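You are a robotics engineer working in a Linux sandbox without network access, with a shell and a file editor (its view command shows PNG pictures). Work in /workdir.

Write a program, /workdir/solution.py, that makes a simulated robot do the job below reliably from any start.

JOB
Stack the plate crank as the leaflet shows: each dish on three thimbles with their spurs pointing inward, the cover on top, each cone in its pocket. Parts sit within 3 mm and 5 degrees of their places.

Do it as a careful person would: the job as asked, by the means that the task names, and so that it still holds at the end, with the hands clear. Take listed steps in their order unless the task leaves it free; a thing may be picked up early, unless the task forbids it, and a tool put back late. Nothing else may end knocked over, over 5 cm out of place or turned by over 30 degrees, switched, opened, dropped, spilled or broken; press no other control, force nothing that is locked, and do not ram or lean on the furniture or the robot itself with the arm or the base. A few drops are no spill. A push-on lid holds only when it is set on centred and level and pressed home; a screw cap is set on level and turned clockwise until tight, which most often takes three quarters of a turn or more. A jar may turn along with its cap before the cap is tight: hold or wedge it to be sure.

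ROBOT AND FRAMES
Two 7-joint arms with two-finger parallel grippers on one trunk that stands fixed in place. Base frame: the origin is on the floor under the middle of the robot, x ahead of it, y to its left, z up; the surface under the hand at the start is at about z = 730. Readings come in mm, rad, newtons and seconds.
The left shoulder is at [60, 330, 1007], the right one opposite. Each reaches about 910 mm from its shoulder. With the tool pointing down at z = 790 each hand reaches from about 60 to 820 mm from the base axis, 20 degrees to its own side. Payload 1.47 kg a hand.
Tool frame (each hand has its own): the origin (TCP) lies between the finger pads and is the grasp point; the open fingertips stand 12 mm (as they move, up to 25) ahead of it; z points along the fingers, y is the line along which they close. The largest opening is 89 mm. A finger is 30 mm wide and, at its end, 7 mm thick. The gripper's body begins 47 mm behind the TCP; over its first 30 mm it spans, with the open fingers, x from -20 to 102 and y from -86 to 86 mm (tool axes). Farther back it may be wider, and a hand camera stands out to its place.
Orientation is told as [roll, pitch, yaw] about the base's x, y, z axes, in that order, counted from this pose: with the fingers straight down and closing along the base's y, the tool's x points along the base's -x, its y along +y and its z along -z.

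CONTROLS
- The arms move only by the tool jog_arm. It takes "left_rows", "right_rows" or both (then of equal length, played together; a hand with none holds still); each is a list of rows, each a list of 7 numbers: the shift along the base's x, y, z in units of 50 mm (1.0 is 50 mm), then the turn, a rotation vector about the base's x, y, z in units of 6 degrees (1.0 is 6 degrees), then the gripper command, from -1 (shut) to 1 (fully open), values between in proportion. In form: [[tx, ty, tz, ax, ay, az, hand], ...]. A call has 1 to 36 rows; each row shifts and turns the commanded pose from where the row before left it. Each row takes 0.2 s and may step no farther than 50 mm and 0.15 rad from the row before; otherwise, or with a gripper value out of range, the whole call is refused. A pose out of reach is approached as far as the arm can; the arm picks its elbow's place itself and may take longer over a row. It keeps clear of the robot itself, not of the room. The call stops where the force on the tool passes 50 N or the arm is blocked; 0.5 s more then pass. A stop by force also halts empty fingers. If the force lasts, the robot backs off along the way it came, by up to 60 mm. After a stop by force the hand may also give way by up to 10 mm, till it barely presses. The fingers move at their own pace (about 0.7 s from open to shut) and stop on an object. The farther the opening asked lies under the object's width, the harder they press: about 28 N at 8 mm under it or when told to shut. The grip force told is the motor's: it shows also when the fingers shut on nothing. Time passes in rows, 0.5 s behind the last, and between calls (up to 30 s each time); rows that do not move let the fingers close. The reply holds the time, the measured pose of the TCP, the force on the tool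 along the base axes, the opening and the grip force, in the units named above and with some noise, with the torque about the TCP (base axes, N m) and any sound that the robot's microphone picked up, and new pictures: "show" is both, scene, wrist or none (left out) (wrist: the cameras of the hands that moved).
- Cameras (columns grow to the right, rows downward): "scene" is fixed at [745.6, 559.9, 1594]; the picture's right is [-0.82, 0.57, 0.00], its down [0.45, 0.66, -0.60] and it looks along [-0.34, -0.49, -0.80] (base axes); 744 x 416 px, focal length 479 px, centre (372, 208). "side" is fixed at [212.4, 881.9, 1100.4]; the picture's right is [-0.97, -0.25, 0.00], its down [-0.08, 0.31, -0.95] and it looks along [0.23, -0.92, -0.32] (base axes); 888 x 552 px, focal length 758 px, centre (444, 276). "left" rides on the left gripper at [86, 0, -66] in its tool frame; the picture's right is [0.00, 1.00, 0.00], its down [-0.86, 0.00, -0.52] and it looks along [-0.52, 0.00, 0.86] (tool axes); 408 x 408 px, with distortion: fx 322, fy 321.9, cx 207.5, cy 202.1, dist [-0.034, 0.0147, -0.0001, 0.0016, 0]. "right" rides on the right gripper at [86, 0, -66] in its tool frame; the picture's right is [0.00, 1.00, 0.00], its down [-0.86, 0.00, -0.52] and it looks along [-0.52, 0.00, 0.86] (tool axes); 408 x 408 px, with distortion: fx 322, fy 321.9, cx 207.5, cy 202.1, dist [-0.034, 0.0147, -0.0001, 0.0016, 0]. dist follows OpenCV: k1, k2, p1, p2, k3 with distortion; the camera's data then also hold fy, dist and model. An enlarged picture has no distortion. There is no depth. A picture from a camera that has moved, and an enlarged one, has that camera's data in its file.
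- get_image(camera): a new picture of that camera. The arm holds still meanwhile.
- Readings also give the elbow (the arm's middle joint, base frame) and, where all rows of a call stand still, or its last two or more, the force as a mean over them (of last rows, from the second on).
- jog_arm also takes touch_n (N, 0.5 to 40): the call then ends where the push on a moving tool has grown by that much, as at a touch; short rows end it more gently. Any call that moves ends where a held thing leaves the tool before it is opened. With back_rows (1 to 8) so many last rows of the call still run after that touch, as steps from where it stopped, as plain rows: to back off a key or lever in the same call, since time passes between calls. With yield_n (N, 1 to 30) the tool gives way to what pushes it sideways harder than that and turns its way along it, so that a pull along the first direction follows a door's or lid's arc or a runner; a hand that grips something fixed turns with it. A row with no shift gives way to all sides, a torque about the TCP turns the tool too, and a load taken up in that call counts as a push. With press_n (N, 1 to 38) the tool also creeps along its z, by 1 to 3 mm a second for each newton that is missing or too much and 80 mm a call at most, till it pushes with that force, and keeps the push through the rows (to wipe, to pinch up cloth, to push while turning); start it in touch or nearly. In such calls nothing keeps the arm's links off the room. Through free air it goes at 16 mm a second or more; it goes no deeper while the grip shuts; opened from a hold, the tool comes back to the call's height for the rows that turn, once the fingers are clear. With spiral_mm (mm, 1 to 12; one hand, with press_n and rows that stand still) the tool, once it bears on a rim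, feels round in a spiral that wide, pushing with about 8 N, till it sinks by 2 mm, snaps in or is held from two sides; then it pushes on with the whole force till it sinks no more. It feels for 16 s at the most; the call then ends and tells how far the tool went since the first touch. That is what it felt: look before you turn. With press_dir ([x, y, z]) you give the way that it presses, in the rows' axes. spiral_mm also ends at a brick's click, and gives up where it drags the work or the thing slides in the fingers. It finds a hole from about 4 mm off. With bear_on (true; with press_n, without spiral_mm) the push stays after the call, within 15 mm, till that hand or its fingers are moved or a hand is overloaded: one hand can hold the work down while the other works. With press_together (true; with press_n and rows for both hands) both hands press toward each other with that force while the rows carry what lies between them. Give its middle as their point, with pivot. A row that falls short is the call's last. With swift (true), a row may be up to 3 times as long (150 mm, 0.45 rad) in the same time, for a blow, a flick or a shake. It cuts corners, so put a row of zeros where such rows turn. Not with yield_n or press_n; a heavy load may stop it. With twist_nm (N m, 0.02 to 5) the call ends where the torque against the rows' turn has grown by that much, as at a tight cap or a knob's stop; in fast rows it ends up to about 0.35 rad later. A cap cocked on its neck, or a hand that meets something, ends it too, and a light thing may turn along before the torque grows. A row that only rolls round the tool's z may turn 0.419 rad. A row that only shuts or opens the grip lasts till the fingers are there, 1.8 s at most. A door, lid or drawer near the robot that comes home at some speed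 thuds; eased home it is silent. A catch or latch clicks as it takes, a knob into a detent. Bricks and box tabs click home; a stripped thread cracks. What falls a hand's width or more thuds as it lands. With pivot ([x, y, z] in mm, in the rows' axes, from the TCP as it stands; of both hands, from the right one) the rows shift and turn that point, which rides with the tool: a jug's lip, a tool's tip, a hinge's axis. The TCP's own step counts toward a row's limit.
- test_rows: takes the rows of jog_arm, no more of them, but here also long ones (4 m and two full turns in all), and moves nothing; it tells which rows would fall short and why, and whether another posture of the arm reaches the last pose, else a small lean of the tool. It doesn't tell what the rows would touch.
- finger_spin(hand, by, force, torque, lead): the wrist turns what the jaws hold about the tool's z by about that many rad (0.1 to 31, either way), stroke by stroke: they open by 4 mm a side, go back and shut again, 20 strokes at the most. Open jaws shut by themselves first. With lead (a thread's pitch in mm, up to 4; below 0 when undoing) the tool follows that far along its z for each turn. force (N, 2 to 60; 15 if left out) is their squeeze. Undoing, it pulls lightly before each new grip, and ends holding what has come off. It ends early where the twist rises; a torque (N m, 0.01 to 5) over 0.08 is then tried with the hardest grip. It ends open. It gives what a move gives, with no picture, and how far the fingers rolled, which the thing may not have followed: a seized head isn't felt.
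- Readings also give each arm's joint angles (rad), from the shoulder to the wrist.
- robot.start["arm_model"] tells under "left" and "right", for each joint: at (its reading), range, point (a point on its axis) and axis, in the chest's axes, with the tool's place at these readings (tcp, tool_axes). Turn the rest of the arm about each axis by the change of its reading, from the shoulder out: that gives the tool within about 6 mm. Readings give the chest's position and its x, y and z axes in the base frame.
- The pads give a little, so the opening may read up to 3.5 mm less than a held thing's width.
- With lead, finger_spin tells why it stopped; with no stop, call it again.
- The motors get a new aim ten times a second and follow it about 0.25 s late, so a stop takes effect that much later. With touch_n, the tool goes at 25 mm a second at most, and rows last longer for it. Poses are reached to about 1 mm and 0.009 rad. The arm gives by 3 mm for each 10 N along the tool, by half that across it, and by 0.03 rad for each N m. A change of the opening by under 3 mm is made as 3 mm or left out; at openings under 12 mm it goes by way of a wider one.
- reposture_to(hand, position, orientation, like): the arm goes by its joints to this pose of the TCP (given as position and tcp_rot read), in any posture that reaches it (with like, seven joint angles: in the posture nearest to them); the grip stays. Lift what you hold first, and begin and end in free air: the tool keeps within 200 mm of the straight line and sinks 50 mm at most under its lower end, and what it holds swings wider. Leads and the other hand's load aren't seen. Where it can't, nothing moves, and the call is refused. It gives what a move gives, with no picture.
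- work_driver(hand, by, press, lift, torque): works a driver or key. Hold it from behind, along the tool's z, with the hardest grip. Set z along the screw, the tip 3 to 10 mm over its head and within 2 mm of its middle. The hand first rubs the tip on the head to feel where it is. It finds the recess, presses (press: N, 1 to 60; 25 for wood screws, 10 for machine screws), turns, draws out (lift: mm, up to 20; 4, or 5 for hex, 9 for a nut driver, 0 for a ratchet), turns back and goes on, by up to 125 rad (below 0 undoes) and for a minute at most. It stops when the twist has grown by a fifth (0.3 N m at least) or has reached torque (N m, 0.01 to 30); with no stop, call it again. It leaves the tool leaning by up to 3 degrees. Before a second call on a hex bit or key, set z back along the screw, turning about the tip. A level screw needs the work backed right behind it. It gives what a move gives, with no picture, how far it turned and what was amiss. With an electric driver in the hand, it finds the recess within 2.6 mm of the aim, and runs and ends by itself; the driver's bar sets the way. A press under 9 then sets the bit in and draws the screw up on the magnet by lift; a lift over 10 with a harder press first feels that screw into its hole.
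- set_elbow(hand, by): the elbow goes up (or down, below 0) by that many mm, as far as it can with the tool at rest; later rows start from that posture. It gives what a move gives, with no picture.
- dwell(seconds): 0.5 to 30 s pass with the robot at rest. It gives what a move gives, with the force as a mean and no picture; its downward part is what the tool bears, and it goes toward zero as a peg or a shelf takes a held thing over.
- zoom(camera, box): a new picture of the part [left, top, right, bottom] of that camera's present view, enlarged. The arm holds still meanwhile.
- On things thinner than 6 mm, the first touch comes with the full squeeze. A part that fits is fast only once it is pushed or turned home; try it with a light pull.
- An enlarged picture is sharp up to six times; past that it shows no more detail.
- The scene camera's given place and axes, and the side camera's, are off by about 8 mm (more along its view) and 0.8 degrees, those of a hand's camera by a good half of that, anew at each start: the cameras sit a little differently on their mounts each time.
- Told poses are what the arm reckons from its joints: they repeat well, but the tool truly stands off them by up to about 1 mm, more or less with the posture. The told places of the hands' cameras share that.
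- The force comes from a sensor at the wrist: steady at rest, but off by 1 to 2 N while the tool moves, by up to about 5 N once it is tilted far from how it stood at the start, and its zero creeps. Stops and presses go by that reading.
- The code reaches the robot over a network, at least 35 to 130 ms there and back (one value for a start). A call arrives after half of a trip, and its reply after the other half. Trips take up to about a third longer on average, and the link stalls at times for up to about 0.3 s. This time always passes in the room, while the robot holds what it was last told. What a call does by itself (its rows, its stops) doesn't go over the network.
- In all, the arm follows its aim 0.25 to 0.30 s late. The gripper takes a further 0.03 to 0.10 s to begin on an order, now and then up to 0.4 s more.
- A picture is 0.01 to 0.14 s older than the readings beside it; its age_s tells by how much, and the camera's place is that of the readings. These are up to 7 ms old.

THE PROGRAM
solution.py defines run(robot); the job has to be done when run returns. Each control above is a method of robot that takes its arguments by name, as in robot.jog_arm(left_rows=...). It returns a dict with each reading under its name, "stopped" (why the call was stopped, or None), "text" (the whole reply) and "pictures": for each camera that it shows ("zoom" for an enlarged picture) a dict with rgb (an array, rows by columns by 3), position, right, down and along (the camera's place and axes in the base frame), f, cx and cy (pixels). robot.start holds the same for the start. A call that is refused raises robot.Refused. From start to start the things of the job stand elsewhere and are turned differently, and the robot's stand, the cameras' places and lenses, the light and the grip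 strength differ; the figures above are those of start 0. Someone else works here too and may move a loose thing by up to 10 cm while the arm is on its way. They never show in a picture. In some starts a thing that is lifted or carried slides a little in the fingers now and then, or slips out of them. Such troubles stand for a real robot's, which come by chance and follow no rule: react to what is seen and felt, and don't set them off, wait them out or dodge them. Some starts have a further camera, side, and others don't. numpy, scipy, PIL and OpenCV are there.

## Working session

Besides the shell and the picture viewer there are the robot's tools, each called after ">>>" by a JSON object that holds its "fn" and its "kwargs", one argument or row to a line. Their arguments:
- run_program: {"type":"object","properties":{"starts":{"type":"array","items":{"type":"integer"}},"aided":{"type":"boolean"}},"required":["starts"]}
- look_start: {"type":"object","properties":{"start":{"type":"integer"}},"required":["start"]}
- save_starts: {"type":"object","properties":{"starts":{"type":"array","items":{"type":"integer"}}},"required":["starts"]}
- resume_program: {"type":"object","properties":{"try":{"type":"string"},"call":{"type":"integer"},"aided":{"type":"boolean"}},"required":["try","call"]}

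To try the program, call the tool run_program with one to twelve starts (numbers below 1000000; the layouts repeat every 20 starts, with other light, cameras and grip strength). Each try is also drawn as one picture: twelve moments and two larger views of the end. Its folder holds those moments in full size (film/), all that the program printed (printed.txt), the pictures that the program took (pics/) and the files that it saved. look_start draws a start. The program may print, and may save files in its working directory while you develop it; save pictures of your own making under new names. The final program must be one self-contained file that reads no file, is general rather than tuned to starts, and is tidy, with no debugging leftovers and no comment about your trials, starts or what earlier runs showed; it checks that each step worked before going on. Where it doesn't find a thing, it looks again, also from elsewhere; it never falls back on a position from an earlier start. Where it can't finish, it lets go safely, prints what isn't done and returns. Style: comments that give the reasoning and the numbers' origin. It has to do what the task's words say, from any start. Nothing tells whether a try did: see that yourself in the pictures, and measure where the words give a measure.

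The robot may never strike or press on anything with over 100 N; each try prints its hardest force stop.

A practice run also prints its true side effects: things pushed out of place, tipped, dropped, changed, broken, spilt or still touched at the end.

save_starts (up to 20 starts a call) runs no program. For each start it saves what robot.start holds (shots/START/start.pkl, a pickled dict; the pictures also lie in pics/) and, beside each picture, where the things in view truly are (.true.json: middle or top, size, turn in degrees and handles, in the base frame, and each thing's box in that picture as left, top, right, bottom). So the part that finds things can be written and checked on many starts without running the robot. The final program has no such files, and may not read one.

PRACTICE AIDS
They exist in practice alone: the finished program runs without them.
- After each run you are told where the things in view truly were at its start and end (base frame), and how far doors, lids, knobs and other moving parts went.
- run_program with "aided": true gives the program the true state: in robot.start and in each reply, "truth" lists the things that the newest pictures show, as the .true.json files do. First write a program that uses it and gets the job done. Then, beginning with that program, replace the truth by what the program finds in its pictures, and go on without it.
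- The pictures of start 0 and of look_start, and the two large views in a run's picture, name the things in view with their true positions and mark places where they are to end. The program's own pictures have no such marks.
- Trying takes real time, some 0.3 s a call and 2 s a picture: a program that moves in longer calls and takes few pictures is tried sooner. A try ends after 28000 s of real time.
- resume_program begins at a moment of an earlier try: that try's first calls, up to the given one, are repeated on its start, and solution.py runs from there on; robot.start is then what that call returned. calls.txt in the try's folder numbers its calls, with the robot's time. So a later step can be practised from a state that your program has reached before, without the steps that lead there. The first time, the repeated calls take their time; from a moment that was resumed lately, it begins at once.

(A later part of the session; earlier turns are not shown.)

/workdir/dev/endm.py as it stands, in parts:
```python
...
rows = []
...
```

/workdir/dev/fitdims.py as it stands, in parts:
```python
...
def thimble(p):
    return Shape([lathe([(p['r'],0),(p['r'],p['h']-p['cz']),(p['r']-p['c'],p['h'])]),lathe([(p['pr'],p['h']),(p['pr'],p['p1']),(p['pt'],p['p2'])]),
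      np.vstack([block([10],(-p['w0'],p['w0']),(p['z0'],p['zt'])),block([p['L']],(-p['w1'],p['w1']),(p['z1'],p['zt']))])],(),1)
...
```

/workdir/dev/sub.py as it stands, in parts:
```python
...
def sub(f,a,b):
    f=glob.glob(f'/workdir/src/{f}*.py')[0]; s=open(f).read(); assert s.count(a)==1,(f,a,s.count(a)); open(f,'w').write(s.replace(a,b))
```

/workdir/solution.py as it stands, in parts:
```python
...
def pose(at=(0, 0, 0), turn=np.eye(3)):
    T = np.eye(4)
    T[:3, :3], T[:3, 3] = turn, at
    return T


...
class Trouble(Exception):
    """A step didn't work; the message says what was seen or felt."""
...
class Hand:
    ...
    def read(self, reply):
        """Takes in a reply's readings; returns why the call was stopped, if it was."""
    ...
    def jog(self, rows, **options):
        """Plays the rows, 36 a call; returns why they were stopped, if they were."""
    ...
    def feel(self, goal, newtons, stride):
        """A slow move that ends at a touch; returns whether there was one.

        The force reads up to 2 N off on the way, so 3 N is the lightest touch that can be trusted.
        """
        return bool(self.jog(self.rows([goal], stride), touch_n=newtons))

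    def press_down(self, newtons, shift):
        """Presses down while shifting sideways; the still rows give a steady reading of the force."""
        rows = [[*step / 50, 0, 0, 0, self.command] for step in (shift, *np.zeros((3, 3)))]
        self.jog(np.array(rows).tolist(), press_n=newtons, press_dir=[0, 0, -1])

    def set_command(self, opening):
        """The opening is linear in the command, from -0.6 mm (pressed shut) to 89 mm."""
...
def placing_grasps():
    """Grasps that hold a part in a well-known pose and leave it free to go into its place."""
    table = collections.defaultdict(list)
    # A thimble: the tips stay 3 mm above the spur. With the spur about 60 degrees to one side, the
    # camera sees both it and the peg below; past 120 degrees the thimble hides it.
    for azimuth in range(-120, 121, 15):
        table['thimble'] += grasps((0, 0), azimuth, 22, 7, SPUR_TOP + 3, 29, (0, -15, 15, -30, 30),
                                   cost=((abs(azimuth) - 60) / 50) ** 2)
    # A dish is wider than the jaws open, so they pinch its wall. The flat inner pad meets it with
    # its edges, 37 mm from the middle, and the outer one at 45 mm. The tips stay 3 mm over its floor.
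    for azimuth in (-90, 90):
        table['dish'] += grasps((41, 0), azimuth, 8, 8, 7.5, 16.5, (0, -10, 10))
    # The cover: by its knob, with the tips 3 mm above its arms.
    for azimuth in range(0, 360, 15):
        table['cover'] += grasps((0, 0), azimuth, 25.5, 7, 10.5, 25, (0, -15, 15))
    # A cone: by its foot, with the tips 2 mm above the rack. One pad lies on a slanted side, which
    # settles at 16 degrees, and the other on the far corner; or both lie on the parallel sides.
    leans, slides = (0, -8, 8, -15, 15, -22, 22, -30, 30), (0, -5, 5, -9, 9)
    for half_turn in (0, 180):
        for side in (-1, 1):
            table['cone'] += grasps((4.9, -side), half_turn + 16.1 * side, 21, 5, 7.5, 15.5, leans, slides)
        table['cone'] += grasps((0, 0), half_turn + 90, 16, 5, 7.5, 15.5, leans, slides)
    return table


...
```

```bash
cd /workdir; cat src/30_vision.py src/50_bench.py; cat build.sh; cat dev/sub.py
```

```text
# ----------------------------------------------------------------------------------------------
# Vision: the parts are as pale as the board, so they are found and measured by their edges
# ----------------------------------------------------------------------------------------------

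def log_colours(rgb):
    """Brightness and two colour contrasts on a log scale, so that shade doesn't weaken edges.

    Adding a tenth of the range first keeps the grain of dark areas from being blown up.
    """
    red, green, blue = np.moveaxis(np.log(np.asarray(rgb, np.float32) + 25), -1, 0)
    return np.stack([(red + green + blue) / 3, 1.5 * (red - blue), 1.5 * green - 0.75 * (red + blue)], -1)


# The two colour contrasts of the glazes, the cones and the bare ceramic, read off pictures of them.
TINTS = {'blue': (-0.62, -0.02), 'green': (-0.03, 0.3), 'pink': (0.48, -0.24), 'white': (0.04, 0.0),
         'orange': (1.4, 0.08), 'yellow': (1.2, 0.4), 'purple': (-0.08, -0.36), 'ceramic': (0.33, 0.045)}


def off_colour(tint, colour):
    """Below 1 where a tint passes for the colour; shade and light shift the first contrast more."""
    return norm((tint - TINTS[colour]) / (0.4, 0.18), axis=-1)


def edge_energy(signal):
    """Per pixel: the squared gradient, and the same times cos and sin of twice its direction."""
    gx, gy = (cv2.Sobel(signal, -1, *order, scale=1 / 8) for order in ((1, 0), (0, 1)))
    xx, yy, xy = (np.einsum('ijk,ijk->ij', a, b) for a, b in ((gx, gx), (gy, gy), (gx, gy)))
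    return np.dstack([xx + yy, xx - yy, 2 * xy])


def sample(image, pixels):
    return cv2.remap(image, pixels.astype(np.float32), None, cv2.INTER_LINEAR)


class View:
    """An undistorted picture from a hand's camera, with the tool's pose at that moment."""

    def __init__(self, hand, picture):
        self.hand, self.rgb, self.f = hand, picture['rgb'], picture['f']
        self.centre = np.array([picture['cx'], picture['cy']]) - 0.5
        self.told_tool = pose(-hand.offset) @ hand.pose
        # An enlarged picture has pixels to spare: smoothing them brings out faint edges in shade.
        self.blur = max(0.9, 0.65 * self.f / hand.lens['f'])
        self.signal = log_colours(cv2.GaussianBlur(self.rgb.astype(np.float32), (0, 0), self.blur))
        self.energy = edge_energy(self.signal)
        # Usable pixels: not the picture's border, and not the fingers with a margin round them.
        self.usable = np.zeros(self.rgb.shape[:2], np.float32)
        self.usable[3:-3, 3:-3] = 1
        for corners in finger_solids(hand.opening):
            points = moved(inv(hand.mount), corners + np.sign(corners - corners.mean(0)) * hand.mount_doubt)
            cv2.fillConvexPoly(self.usable, cv2.convexHull(self.pixels(points).round().astype(np.int32)), 0)
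        # Most pixels lie on no edge, so the median tells what noise and wood grain give. The
        # second term is half a grey level, the least that a picture without noise resolves.
        self.faint = 2 * np.median(self.energy[self.usable > 0, 0]) + (0.003 / self.blur) ** 2

    @property
    def tool(self):
        """Worked out anew each time, so that a later calibration corrects earlier views too."""
        return pose(self.hand.offset) @ self.told_tool

    @property
    def camera(self):
        return self.tool @ self.hand.mount

    def pixels(self, points):
        """Where points that are given in the camera's own frame show."""
        return self.f * points[..., :2] / np.maximum(points[..., 2:], 1) + self.centre

    def project(self, points):
        return self.pixels(moved(inv(self.camera), points))

    def shows(self, points):
        return sample(self.usable, self.project(np.atleast_2d(points))[None])[0] > 0.99

    def tint(self, points):
        """The two colour contrasts at these points, less the camera's colour cast."""
        return sample(self.signal, self.project(points))[..., 1:] - self.hand.cast


def camera_pose(picture):
    axes = np.array([picture['right'], picture['down'], picture['along']], float).T
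    return pose(picture['position'], Rotation.from_matrix(axes).as_matrix())


class Edges:
    """What a view shows across the predicted edges of some things, up to `reach` mm either way."""

    def __init__(self, view, things, others, reach):
        camera = view.camera
        eye = camera[:3, 3]
        rows = []
        for thing in things:
            shape = thing.shape
            shown = shape.seen_from(moved(inv(thing.pose), eye))
            points = moved(thing.pose, shape.points[shown])
            keep = view.shows(points) if len(points) else np.zeros(0, bool)
            for other in (*things, *others):
                if other is not thing and keep.any():
                    into = inv(other.pose)
                    keep[keep] = ~other.shape.hides(moved(into, points[keep]), moved(into, eye))
            rows.append(np.c_[points, shape.tangents[shown] @ thing.pose[:3, :3].T, shape.lengths[shown]][keep])
        rows = np.vstack(rows)
        self.count = len(rows)
        if not self.count:
            return
        self.points = rows[:, :3]
        local = moved(inv(camera), self.points)
        pixels = view.pixels(local)
        along = view.project(self.points + 0.1 * rows[:, 3:6]) - pixels
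        self.pixel = local[:, 2] / view.f                               # mm a pixel
        self.slack = local[:, 2] / 250                                  # mm that 0.2 degrees at the arm make
        self.lengths = rows[:, 6] * norm(along, axis=1) * self.pixel / 0.1      # as foreshortened
        along /= norm(along, axis=1)[:, None] + 1e-9
        across = np.c_[-along[:, 1], along[:, 0]]
        # How far each edge moves across itself (mm) as the thing, or else the camera, moves.
        slope = np.c_[across, -np.sum(across * local[:, :2], 1) / local[:, 2]]
        self.slope = slope @ camera[:3, :3].T
        self.by_camera = -np.c_[slope, np.cross(local, slope)]
        # Along a short line across each sample, look for peaks of the gradient in that direction.
        self.half = int(max(2, reach / self.pixel.mean())) + 2
        steps = np.arange(-self.half, self.half + 1)
        lines = pixels[:, None] + steps[None, :, None] * across[:, None]
        energy = sum(sample(view.energy, lines + k * view.blur * along[:, None]) for k in (-1, 0, 1)) / 3
        total, cos, sin = np.moveaxis(energy, -1, 0)
        aligned = cos * (across[:, :1] ** 2 - across[:, 1:] ** 2) + sin * 2 * across[:, :1] * across[:, 1:]
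        rise = np.sqrt(np.maximum(total + aligned, 0) / 2)
        before, here, after = rise[:, :-2], rise[:, 1:-1], rise[:, 2:]
        peak = (here > before) & (here >= after) & (sample(view.usable, lines[:, 1:-1]) > 0.99)
        # Strength: near 1 for a clear edge that runs the right way, 0 for one 30 degrees off.
        self.strength = peak * np.maximum((2 * aligned - total) / (total + view.faint), 0)[:, 1:-1]
        vertex = 0.5 * (before - after) / (before - 2 * here + after - 1e-9)    # of a parabola through the peak
        self.offsets = (steps[1:-1] + peak * vertex) * self.pixel[:, None]

    def by_motion(self, origin):
        """How far each edge moves across itself as the things shift, or turn about this origin."""
        return np.c_[self.slope, np.cross(self.points - origin, self.slope)]

    def support(self, shifts, width):
        """The matched length of edge for each column of shifts (mm), with a tolerance of `width`."""
        spread = max(1.0, width / self.pixel.mean())
        table = cv2.dilate(self.strength.astype(np.float32), np.ones((1, 1 + 2 * int(spread / 2 + 0.5))))
        table = np.pad(cv2.GaussianBlur(table, (2 * int(2 * spread) + 1, 1), spread / 2), ((0, 0), (1, 1)))
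        index = np.clip(np.rint(shifts / self.pixel[:, None]).astype(int) + self.half, 0, 2 * self.half)
        return self.lengths @ np.take_along_axis(table, index, 1)

    def nearest(self, width):
        """For each edge sample the offset (mm) and the weight of the likeliest edge near it."""
        merit = self.strength * np.exp(-0.5 * (self.offsets / np.maximum(width, self.slack[:, None])) ** 2)
        rows, best = np.arange(self.count), merit.argmax(1)
        return self.offsets[rows, best], merit[rows, best]


# Trial steps that fill a box in six dimensions; the first is no step at all.
SCATTER = np.random.default_rng(0).uniform(-1, 1, (1500, 6)) * (np.arange(1500) > 0)[:, None]


def fit(things, views, spread, others=(), reach=5.0, axes=np.eye(3), calibrate=False):
    """Moves the things, as one rigid body, until their edges lie on those in the views.

    `spread` tells how well their present pose is known (see doubt), along `axes`; `others` may
    hide them. With `calibrate` the camera's mount is corrected as well. Returns the share of
    the visible edges that are matched, and their length in mm.
    """
    prior = things[0].pose
    frame = np.kron(np.eye(2), axes)
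    hand = views[0].hand

    def look(width):
        return [e for e in (Edges(view, things, others, width) for view in views) if e.count]

    def move(step):
        motion = nudged(things[0].pose, step) @ inv(things[0].pose)
        for thing in things:
            thing.pose = motion @ thing.pose

    # Parallel edges lie as little as 5 mm apart, so first try many poses at once, for the whole
    # pattern of edges; only then is each edge drawn to its nearest match.
    edges = look(1.5 * reach)
    if edges and not calibrate:
        slopes = [e.by_motion(prior[:3, 3]) for e in edges]
        box = np.minimum(2 * spread, np.r_[[reach] * 3, [min(0.35, reach / things[0].shape.half.max())] * 3])
        best = np.zeros(6)
        for scale in (1.0, 0.35):
            trials = best + (SCATTER * box * scale) @ frame.T
            best = trials[np.argmax(sum(e.support(s @ trials.T, reach * scale / 4) for e, s in zip(edges, slopes)))]
        move(best)
    # The tolerance narrows to 0.5 mm, about a pixel of the camera at its working distance.
    widths = [reach / k for k in (1, 1, 1.5, 2, 3, 5, 8)] if calibrate else [reach / 4, reach / 6]
    for width in [max(w, 0.5) for w in widths] + [0.5, 0.5]:
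        edges = look(2.5 * width)
        if not edges:
            return 0.0, 0.0
        slopes = np.vstack([np.c_[e.by_motion(things[0].pose[:3, 3]) @ frame, e.by_camera] for e in edges])
        offsets, merits = np.hstack([e.nearest(width) for e in edges])
        lengths, slack = np.hstack([(e.lengths, e.slack) for e in edges])
        # Every 5 mm of edge counts as one reading, the better the nearer it is to the camera.
        weights = merits * lengths / 5 / (0.7 * slack) ** 2
        strayed = np.r_[frame.T @ step_between(prior, things[0].pose),
                        calibrate * step_between(np.eye(4), inv(hand.told_mount) @ hand.mount)]
        # A hand camera's told place is off by about 5 mm, more along its view, and 0.5 degrees.
        stiffness = np.r_[spread, doubt(5, 10, 0.5, 0.5) * (1 if calibrate else 1e-5)] ** -2.0
        step = np.zeros(12)
        for _ in range(4):              # least squares, with ever less weight on edges that don't agree
            robust = weights / (1 + ((slopes @ step - offsets) / np.maximum(width, slack)) ** 2)
            step = np.linalg.solve(slopes.T @ (slopes * robust[:, None]) + np.diag(stiffness),
                                   slopes.T @ (robust * offsets) - stiffness * strayed)
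        move(frame @ step[:6])
        if calibrate:
            hand.mount = hand.mount @ nudged(np.eye(4), step[6:])
    return merits @ lengths / lengths.sum(), lengths.sum()


def evenly_matched(thing, views, others):
    """The share of matched edges in the direction where it is least, so that a mere line counts little.

    It is scaled down where under 100 mm of edge show, about one view of a small part.
    """
    edges = [e for e in (Edges(view, [thing], others, 1.25) for view in views) if e.count]
    if not edges:
        return 0.0
    merits, lengths = np.hstack([(e.nearest(0.5)[1], e.lengths) for e in edges])
    across = np.hstack([np.arctan2(e.slope[:, 1], e.slope[:, 0]) for e in edges])
    weights = lengths[:, None] * np.cos(across[:, None] - np.radians(np.arange(0, 180, 30))) ** 4
    return (merits @ weights / weights.sum(0)).min() * min(1, lengths.sum() / 100)


class Plan:
    """Views redrawn as seen from straight above, one layer for each height, and merged.

    An edge falls on the same cell in all views only in the layer of its true height, so a part's
    outline can be searched for anywhere by shifting and adding layers.
    """

    def __init__(self, views, xs, ys, cell):
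        self.views, self.cell, self.layers = views, cell, {}
        self.grid = np.stack(np.meshgrid(np.arange(*xs, cell), np.arange(*ys, cell)), -1)

    def redrawn(self, z):
        """Each view's signal on the cells of the plane at height z, and which of the cells it shows."""
        for view in self.views:
            pixels = view.project(np.dstack([self.grid, np.full(self.grid.shape[:2], z)]))
            usable = cv2.erode(np.uint8(sample(view.usable, pixels) > 0.99), np.ones((3, 3)))
            if usable.any():
                blur = max(0.3, 0.4 * self.cell * view.f / (view.camera[2, 3] - z))
                yield sample(cv2.GaussianBlur(view.signal, (0, 0), blur), pixels), usable

    def layer(self, z):
        """Twice the edges' direction as a complex number; of full length well above 1.5 % contrast a cell."""
        if z not in self.layers:
            field, count = np.zeros(self.grid.shape, np.float32), np.zeros(self.grid.shape[:2], np.float32)
            for signal, usable in self.redrawn(z):
                energy = edge_energy(signal)
                field += energy[..., 1:] * (usable / (energy[..., 0] + 0.015 ** 2))[..., None]
                count += usable
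            field = cv2.GaussianBlur(field / np.maximum(count, 1)[..., None], (0, 0), 0.7)
            self.layers[z] = field[..., 0] - 1j * field[..., 1]
        return self.layers[z]

    def tinted(self, z, colours):
        """The cells that show one of these colours at height z, or lie within 6 mm of one that does."""
        points = np.dstack([self.grid, np.full(self.grid.shape[:2], z)])
        found = np.zeros(self.grid.shape[:2], np.uint8)
        for view in self.views:
            tint, usable = view.tint(points), sample(view.usable, view.project(points)) > 0.99
            for colour in colours:
                found |= usable & (off_colour(tint, colour) < 1)
        return cv2.dilate(cv2.erode(found, np.ones((2, 2))), np.ones((2 * int(6 / self.cell) + 1,) * 2)) > 0

    def search(self, kind, rest, yaws, count, ground):
        """The `count` best poses for a thing that rests in the given way, best first.

        `ground` gives the height that it would rest on, for all cells or for each; nan rules one out.
        """
        shape, size = SHAPES[kind], self.grid.shape[:2]
        pad = int(shape.radius / self.cell) + 1
        padded = [cv2.getOptimalDFTSize(n + pad) for n in size]
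        spectra = {}
        best, which, tried = np.full(size, -1.0, np.float32), np.zeros(size, int), []
        ground = np.broadcast_to(ground, size)
        # The pattern: the level edges that show from above, sorted into layers 4 mm apart.
        shown = shape.seen_from(moved(inv(rest), moved(rest, shape.middle) + (0, 0, 400)))
        shown = shown[np.abs(shape.tangents[shown] @ rest[2, :3]) < 0.5]
        for level in np.unique(ground[np.isfinite(ground)]):
            heights = 4 * np.rint((moved(rest, shape.points[shown])[:, 2] + level) / 4)
            for yaw in yaws:
                at = flat(z=level, yaw=yaw) @ rest
                cells = np.rint(moved(at, shape.points[shown])[:, :2] / self.cell).astype(int)
                tangents = shape.tangents[shown] @ at[:2, :3].T
                votes = -shape.lengths[shown] * np.exp(2j * np.arctan2(tangents[:, 1], tangents[:, 0]))
                total = 0               # the correlation at all cells at once, by Fourier transform
                for z in np.unique(heights):
                    if z not in spectra:
                        spectra[z] = fft2(self.layer(z), padded)
                    stamp, here = np.zeros(padded, np.complex64), heights == z
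                    np.add.at(stamp, (-cells[here, 1] % padded[0], -cells[here, 0] % padded[1]), votes[here])
                    total = total + spectra[z] * fft2(stamp)
                score = ifft2(total).real[:size[0], :size[1]] / shape.lengths[shown].sum()
                score[ground != level] = -1
                which[score > best] = len(tried)
                best = np.maximum(best, score)
                tried.append(at)
        peaks = np.argwhere((best == cv2.dilate(best, np.ones((9, 9)))) & (best > 0))
        peaks = sorted(map(tuple, peaks), key=lambda p: -best[p])[:count]
        return [pose((*self.grid[p], 0)) @ tried[which[p]] for p in peaks]


# ----------------------------------------------------------------------------------------------
# What lies where
# ----------------------------------------------------------------------------------------------

DISHES = ('blue', 'green', 'pink', 'white')     # from the bottom up, as in the leaflet's steps
CONES = ('orange', 'yellow', 'purple')          # from left to right, seen from the rack's side
WORK_AREA = (170, 820), (-700, 560)             # the part of the table that the hands can reach
BEHIND_BOARD = (500, 1050), (-450, 350)         # from the board's middle to the wall
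SMALL = ('thimble', 'cone')                     # the parts that can fall over

# How to search for each kind: the cell's size (mm), the yaws to try, how many the kit has, their
# colours, and the share of matched edges above which a find is sure. That share lies between what
# clutter gives and what the part does; it is lowest for a cone, which its colour gives away.
Search = collections.namedtuple('Search', 'cell yaws count colours share')
SEARCHES = {'dish': Search(2.5, [0], 4, DISHES, 0.4),
            'cover': Search(2.5, range(0, 120, 5), 1, (), 0.3),
            'cone': Search(1.5, range(0, 360, 15), 3, CONES, 0.15),
            'thimble': Search(1.5, range(0, 360, 15), 12, (), 0.27)}


def colour_of(thing, views):
    """The nearest of the colours that this kind comes in, or None if it looks like none of them."""
    patch = moved(thing.pose, ring(25, 5) if thing.kind == 'dish' else ring(3, 15))     # its floor, or its core
    tints = np.vstack([view.tint(patch[None])[0][view.shows(patch)] for view in views])
    if not len(tints):
        return None
    off = {colour: off_colour(np.median(tints, axis=0), colour) for colour in SEARCHES[thing.kind].colours}
    return min(off, key=off.get) if min(off.values()) < 1.5 else None


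def rightly_coloured(thing, views):
    """Edges alone can mislead: an empty pocket has much the same ones as a cone's foot."""
    return not thing.colour or colour_of(thing, views) == thing.colour


def find_one(kind, views, area, yaws, level, reach):
    """The best match for a large thing that lies level, and the share of its edges that are matched.

    Any such thing shows well over 500 mm of edge; a match with less is scaled down.
    """
    found = []
    for at in Plan(views, *area, 4.0).search(kind, UPRIGHT, yaws, 3, level):
        thing = Thing(kind, at)
        share, length = fit([thing], views, doubt(reach, 0.05, 0.02, 3), reach=reach)
        found.append((share * min(1, length / 500), thing))
    return max(found, key=lambda pair: pair[0], default=(0, None))


class Bench:
    """The things on the table."""

    def __init__(self):
        self.table = Thing('table', flat(z=TABLE_Z))
        self.board = self.leaflet = self.base = None
        self.stacked, self.loose = [], []
        self.mirages = []               # parts that seemed to show from afar, but not from close by

    @property
    def stack(self):
        return [self.base] + self.stacked

    def standing(self, but=None):
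        """All that stands on the table and the board, and may hide a part."""
        return [t for t in (self.leaflet, *self.stack, *self.loose) if t is not None and t is not but]

    def move_stack(self, base_pose):
        """The base is now known to be here, and all that is on it has gone along."""
        motion = base_pose @ inv(self.base.pose)
        for thing in self.stack + [t for t in self.loose if t.on_stack]:
            thing.pose = motion @ thing.pose

    def inside_board(self, points, far=0.0, right=0.0):
        """How far within the board's outline, widened on these two sides, the points lie."""
        local = (points[..., :2] - self.board.pose[:2, 3]) @ self.board.pose[:2, :2]
        half = self.board.shape.half[:2]
        return np.minimum(half + (far, 0) - local, half + (0, right) + local).min(-1)

    def level(self, points):
        """No part is under 12 mm wide, so one whose middle is this near to the board stands on it."""
        return np.where(self.inside_board(points) > -5, BOARD_Z, TABLE_Z)

    def settle(self, thing):
        """Lays a part level where it has to be so; returns how well its pose is then known."""
        yaw = 0.01 if thing.kind == 'dish' else 8       # half the search's step; a dish's yaw doesn't show
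        spot, within = thing.spot, self.inside_board(thing.corners)
        if thing.on_stack:
            return doubt(2, 1, 2, yaw)
        overhangs = within.min() < -15 and within.max() > 0
        if tilt_of(spot) > 8 or overhangs and not (thing.kind in SMALL and thing.rest is UPRIGHT):
            return doubt(3, 3, 4, yaw)      # it may tip over the board's edge
        thing.pose = flat(*spot[:2, 3], self.level(spot[:3, 3]), yaw_of(spot)) @ thing.rest
        return doubt(3, 0.7, 0.3, yaw)

    def gaps(self, shape, at, but=None):
        """How far a body in this pose is from each thing."""
        things = [t for t in (self.table, self.board, *self.standing(but)) if t is not None]
        return np.array([gap_between(shape, at, t.shape, t.pose) for t in things])

    def ground(self, plan, on_stack):
        """For each cell of the plan, the height on which a part would rest there; nan where none can."""
        # The table ends 45 mm before the board and 70 mm left of it, and goes on along the other sides.
        heights = np.where(self.inside_board(plan.grid, 115, 115) > -35, self.level(plan.grid), np.nan)
        for thing in filter(None, [self.leaflet] + [t for t in self.stack if t.kind in FLOORS]):
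            outline = np.rint((thing.corners[:, :2] - plan.grid[0, 0]) / plan.cell).astype(np.int32)
            floor = thing.pose[2, 3] + FLOORS.get(thing.kind, np.nan) if on_stack else np.nan
            cv2.fillConvexPoly(heights, cv2.convexHull(outline), floor)
        return heights

    def take_stock(self, views, area, fallen=True, leniency=1.0):
        """Finds the loose parts in this area afresh; the large ones first, as they rule out the rest.

        With a `leniency` under 1 it also lists doubtful finds, which a close look will settle.
        """
        (x0, x1), (y0, y1) = area
        self.loose = [t for t in self.loose if not (x0 < t.pose[0, 3] < x1 and y0 < t.pose[1, 3] < y1)]
        plans = {}
        for kind, how in SEARCHES.items():
            known = [t for t in self.stacked + self.loose if t.kind == kind and (t.sure or t.colour)]
            missing, colours = how.count - len(known), set(how.colours) - {t.colour for t in known}
            if missing <= 0:
                continue
            if how.cell not in plans:
                plans[how.cell] = Plan(views, (x0 - 50, x1 + 50), (y0 - 50, y1 + 50), how.cell)
            plan = plans[how.cell]
            ground = self.ground(plan, fallen and kind in SMALL)
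            if kind == 'cone':
                ground[~plan.tinted(BOARD_Z + 8, colours)] = np.nan
            # Twice as many poses as parts, and some more, since clutter may outdo a part in the rough search.
            hunches = [Thing(kind, at) for rest in (RESTS[kind] if fallen else [UPRIGHT])
                       for at in plan.search(kind, rest, how.yaws, 2 * missing + 8, ground)]
            found = [(self.weigh(thing, views), thing) for thing in hunches if not self.overlaps(thing)]
            for share, thing in sorted(found, key=lambda pair: -pair[0]):
                thing.colour, thing.sure = colour_of(thing, views) if how.colours else None, share > how.share
                if (missing and share > leniency * how.share and not self.overlaps(thing)
                        and (thing.colour in colours or not how.colours)):
                    self.loose.append(thing)
                    colours.discard(thing.colour)
                    missing -= 1

    def weigh(self, thing, views):
        """Fits a roughly found part; returns how well it matches, marked down for each mirage there."""
        rest, near = thing.rest, [t for t in self.standing() if apart(t.pose, thing.pose) < 150]
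        fit([thing], views, self.settle(thing), near, 2.5 * SEARCHES[thing.kind].cell)
        doubted = sum(t.rest is rest and norm(t.middle - thing.middle) < 12 for t in self.mirages)
        return evenly_matched(thing, views, near) * 0.6 ** doubted

    def overlaps(self, thing):
        """Whether it would be inside another thing, by more than a rough find is off."""
        return any(gap_between(thing.shape, thing.pose, t.shape, t.pose) < -2.5 or norm(t.middle - thing.middle) < 8
                   for t in self.standing(thing))

    def free_spots(self, thing, near):
        """Level poses on the board, 70 mm apart, where a hand has room round this part; the nearest first."""
        spots = moved(self.board.pose, [(x, y, 0) for x in range(-125, 126, 25) for y in range(-400, 401, 25)])
        spots = spots[self.inside_board(spots) > thing.shape.half[:2].max() + 10]
        # 50 mm round the part suit any grasp and 10 mm a few. By the stack, the wrist needs room too.
        room = np.min([norm(spots[:, None, :2] - t.corners[::3, :2], axis=2).min(1) - 45 * (t is self.base)
                       for t in self.standing(thing)], axis=0) - thing.shape.half[:2].max()
        room[norm(spots[:, :2] - self.base.middle[:2], axis=1) < 150] = -100
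        chosen = []
        for k in np.argsort(norm(spots[:, :2] - near[:2], axis=1) + 10 * np.maximum(0, 50 - room)):
            if room[k] > 10 and all(norm(spots[k] - other) > 70 for other in chosen):
                chosen.append(spots[k])
        return [flat(x, y, BOARD_Z) for x, y, _ in chosen]

#!/bin/bash
cd /workdir; if [ "$1" = final ]; then cat src/*.py > solution.py; else cat src/*.py dev/debug.py $1 > solution.py; fi
python3 -c "import solution" && (python3 -m pyflakes solution.py 2>/dev/null | head -5; wc -l solution.py)
import glob
def sub(f,a,b):
    f=glob.glob(f'/workdir/src/{f}*.py')[0]; s=open(f).read(); assert s.count(a)==1,(f,a,s.count(a)); open(f,'w').write(s.replace(a,b))
```

```bash
cd /workdir; cp -r src /tmp/src_tidy2; python3 - <<'E'
exec(open('dev/sub.py').read())
sub('40','''        The force reads up to 2 N off on the way, so 3 N is the lightest touch that can be trusted.
        """
        return bool(self.jog(self.rows([goal], stride), touch_n=newtons))
''','''        The force reads up to 2 N off on the way, so 3 N is the lightest touch that can be trusted.
        Without a touch the hand has to arrive, or a part might be let go in mid air; rubbing and
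        the arm's give account for up to 6 mm.
        """
        touched = bool(self.jog(self.rows([goal], stride), touch_n=newtons))
        miss = norm(goal[:3, 3] - self.pose[:3, 3])
        if not touched and miss > 6:
            raise Trouble(f'the {self.side} hand ended {miss:.0f} mm from its goal without a touch')
        return touched
''')
sub('60','''    # camera sees both it and the peg below; past 120 degrees the thimble hides it.
    for azimuth in range(-120, 121, 15):
''','''    # camera sees both it and the peg below. At 90 degrees a finger hides it, past 120 the thimble.
    for azimuth in (a for a in range(-120, 121, 15) if abs(a) != 90):
''')
E
./build.sh final; awk 'length>120' solution.py; cp solution.py /tmp/solution_final1.py; ls runs | tail -5; cat dev/endm.py
```

```text
1792 solution.py
033_start76
034_start43
034_start60
034_start61
034_start76
"""montage of the last pictures of runs: python3 dev/endm.py out.png n run..."""
import sys, glob, cv2, numpy as np
out, n, runs = sys.argv[1], int(sys.argv[2]), sys.argv[3:]
rows = []
for r in runs:
    fs = sorted(glob.glob(f'{r}/pics/*_zoom.png'), key=lambda f: int(f.split('/')[-1].split('_')[0]))[-n:]
    ims = []
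    for f in fs:
        im = cv2.resize(cv2.imread(f), (400, 400), interpolation=cv2.INTER_AREA)
        cv2.putText(im, r.split('/')[-1] + ' ' + f.split('/')[-1][:3], (4, 16), 0, 0.5, (0, 255, 255), 1)
        ims.append(im)
    while len(ims) % 4: ims.append(np.zeros_like(ims[0]))
    rows += [np.hstack(ims[i:i + 4]) for i in range(0, len(ims), 4)]
cv2.imwrite(out, np.vstack(rows))
```

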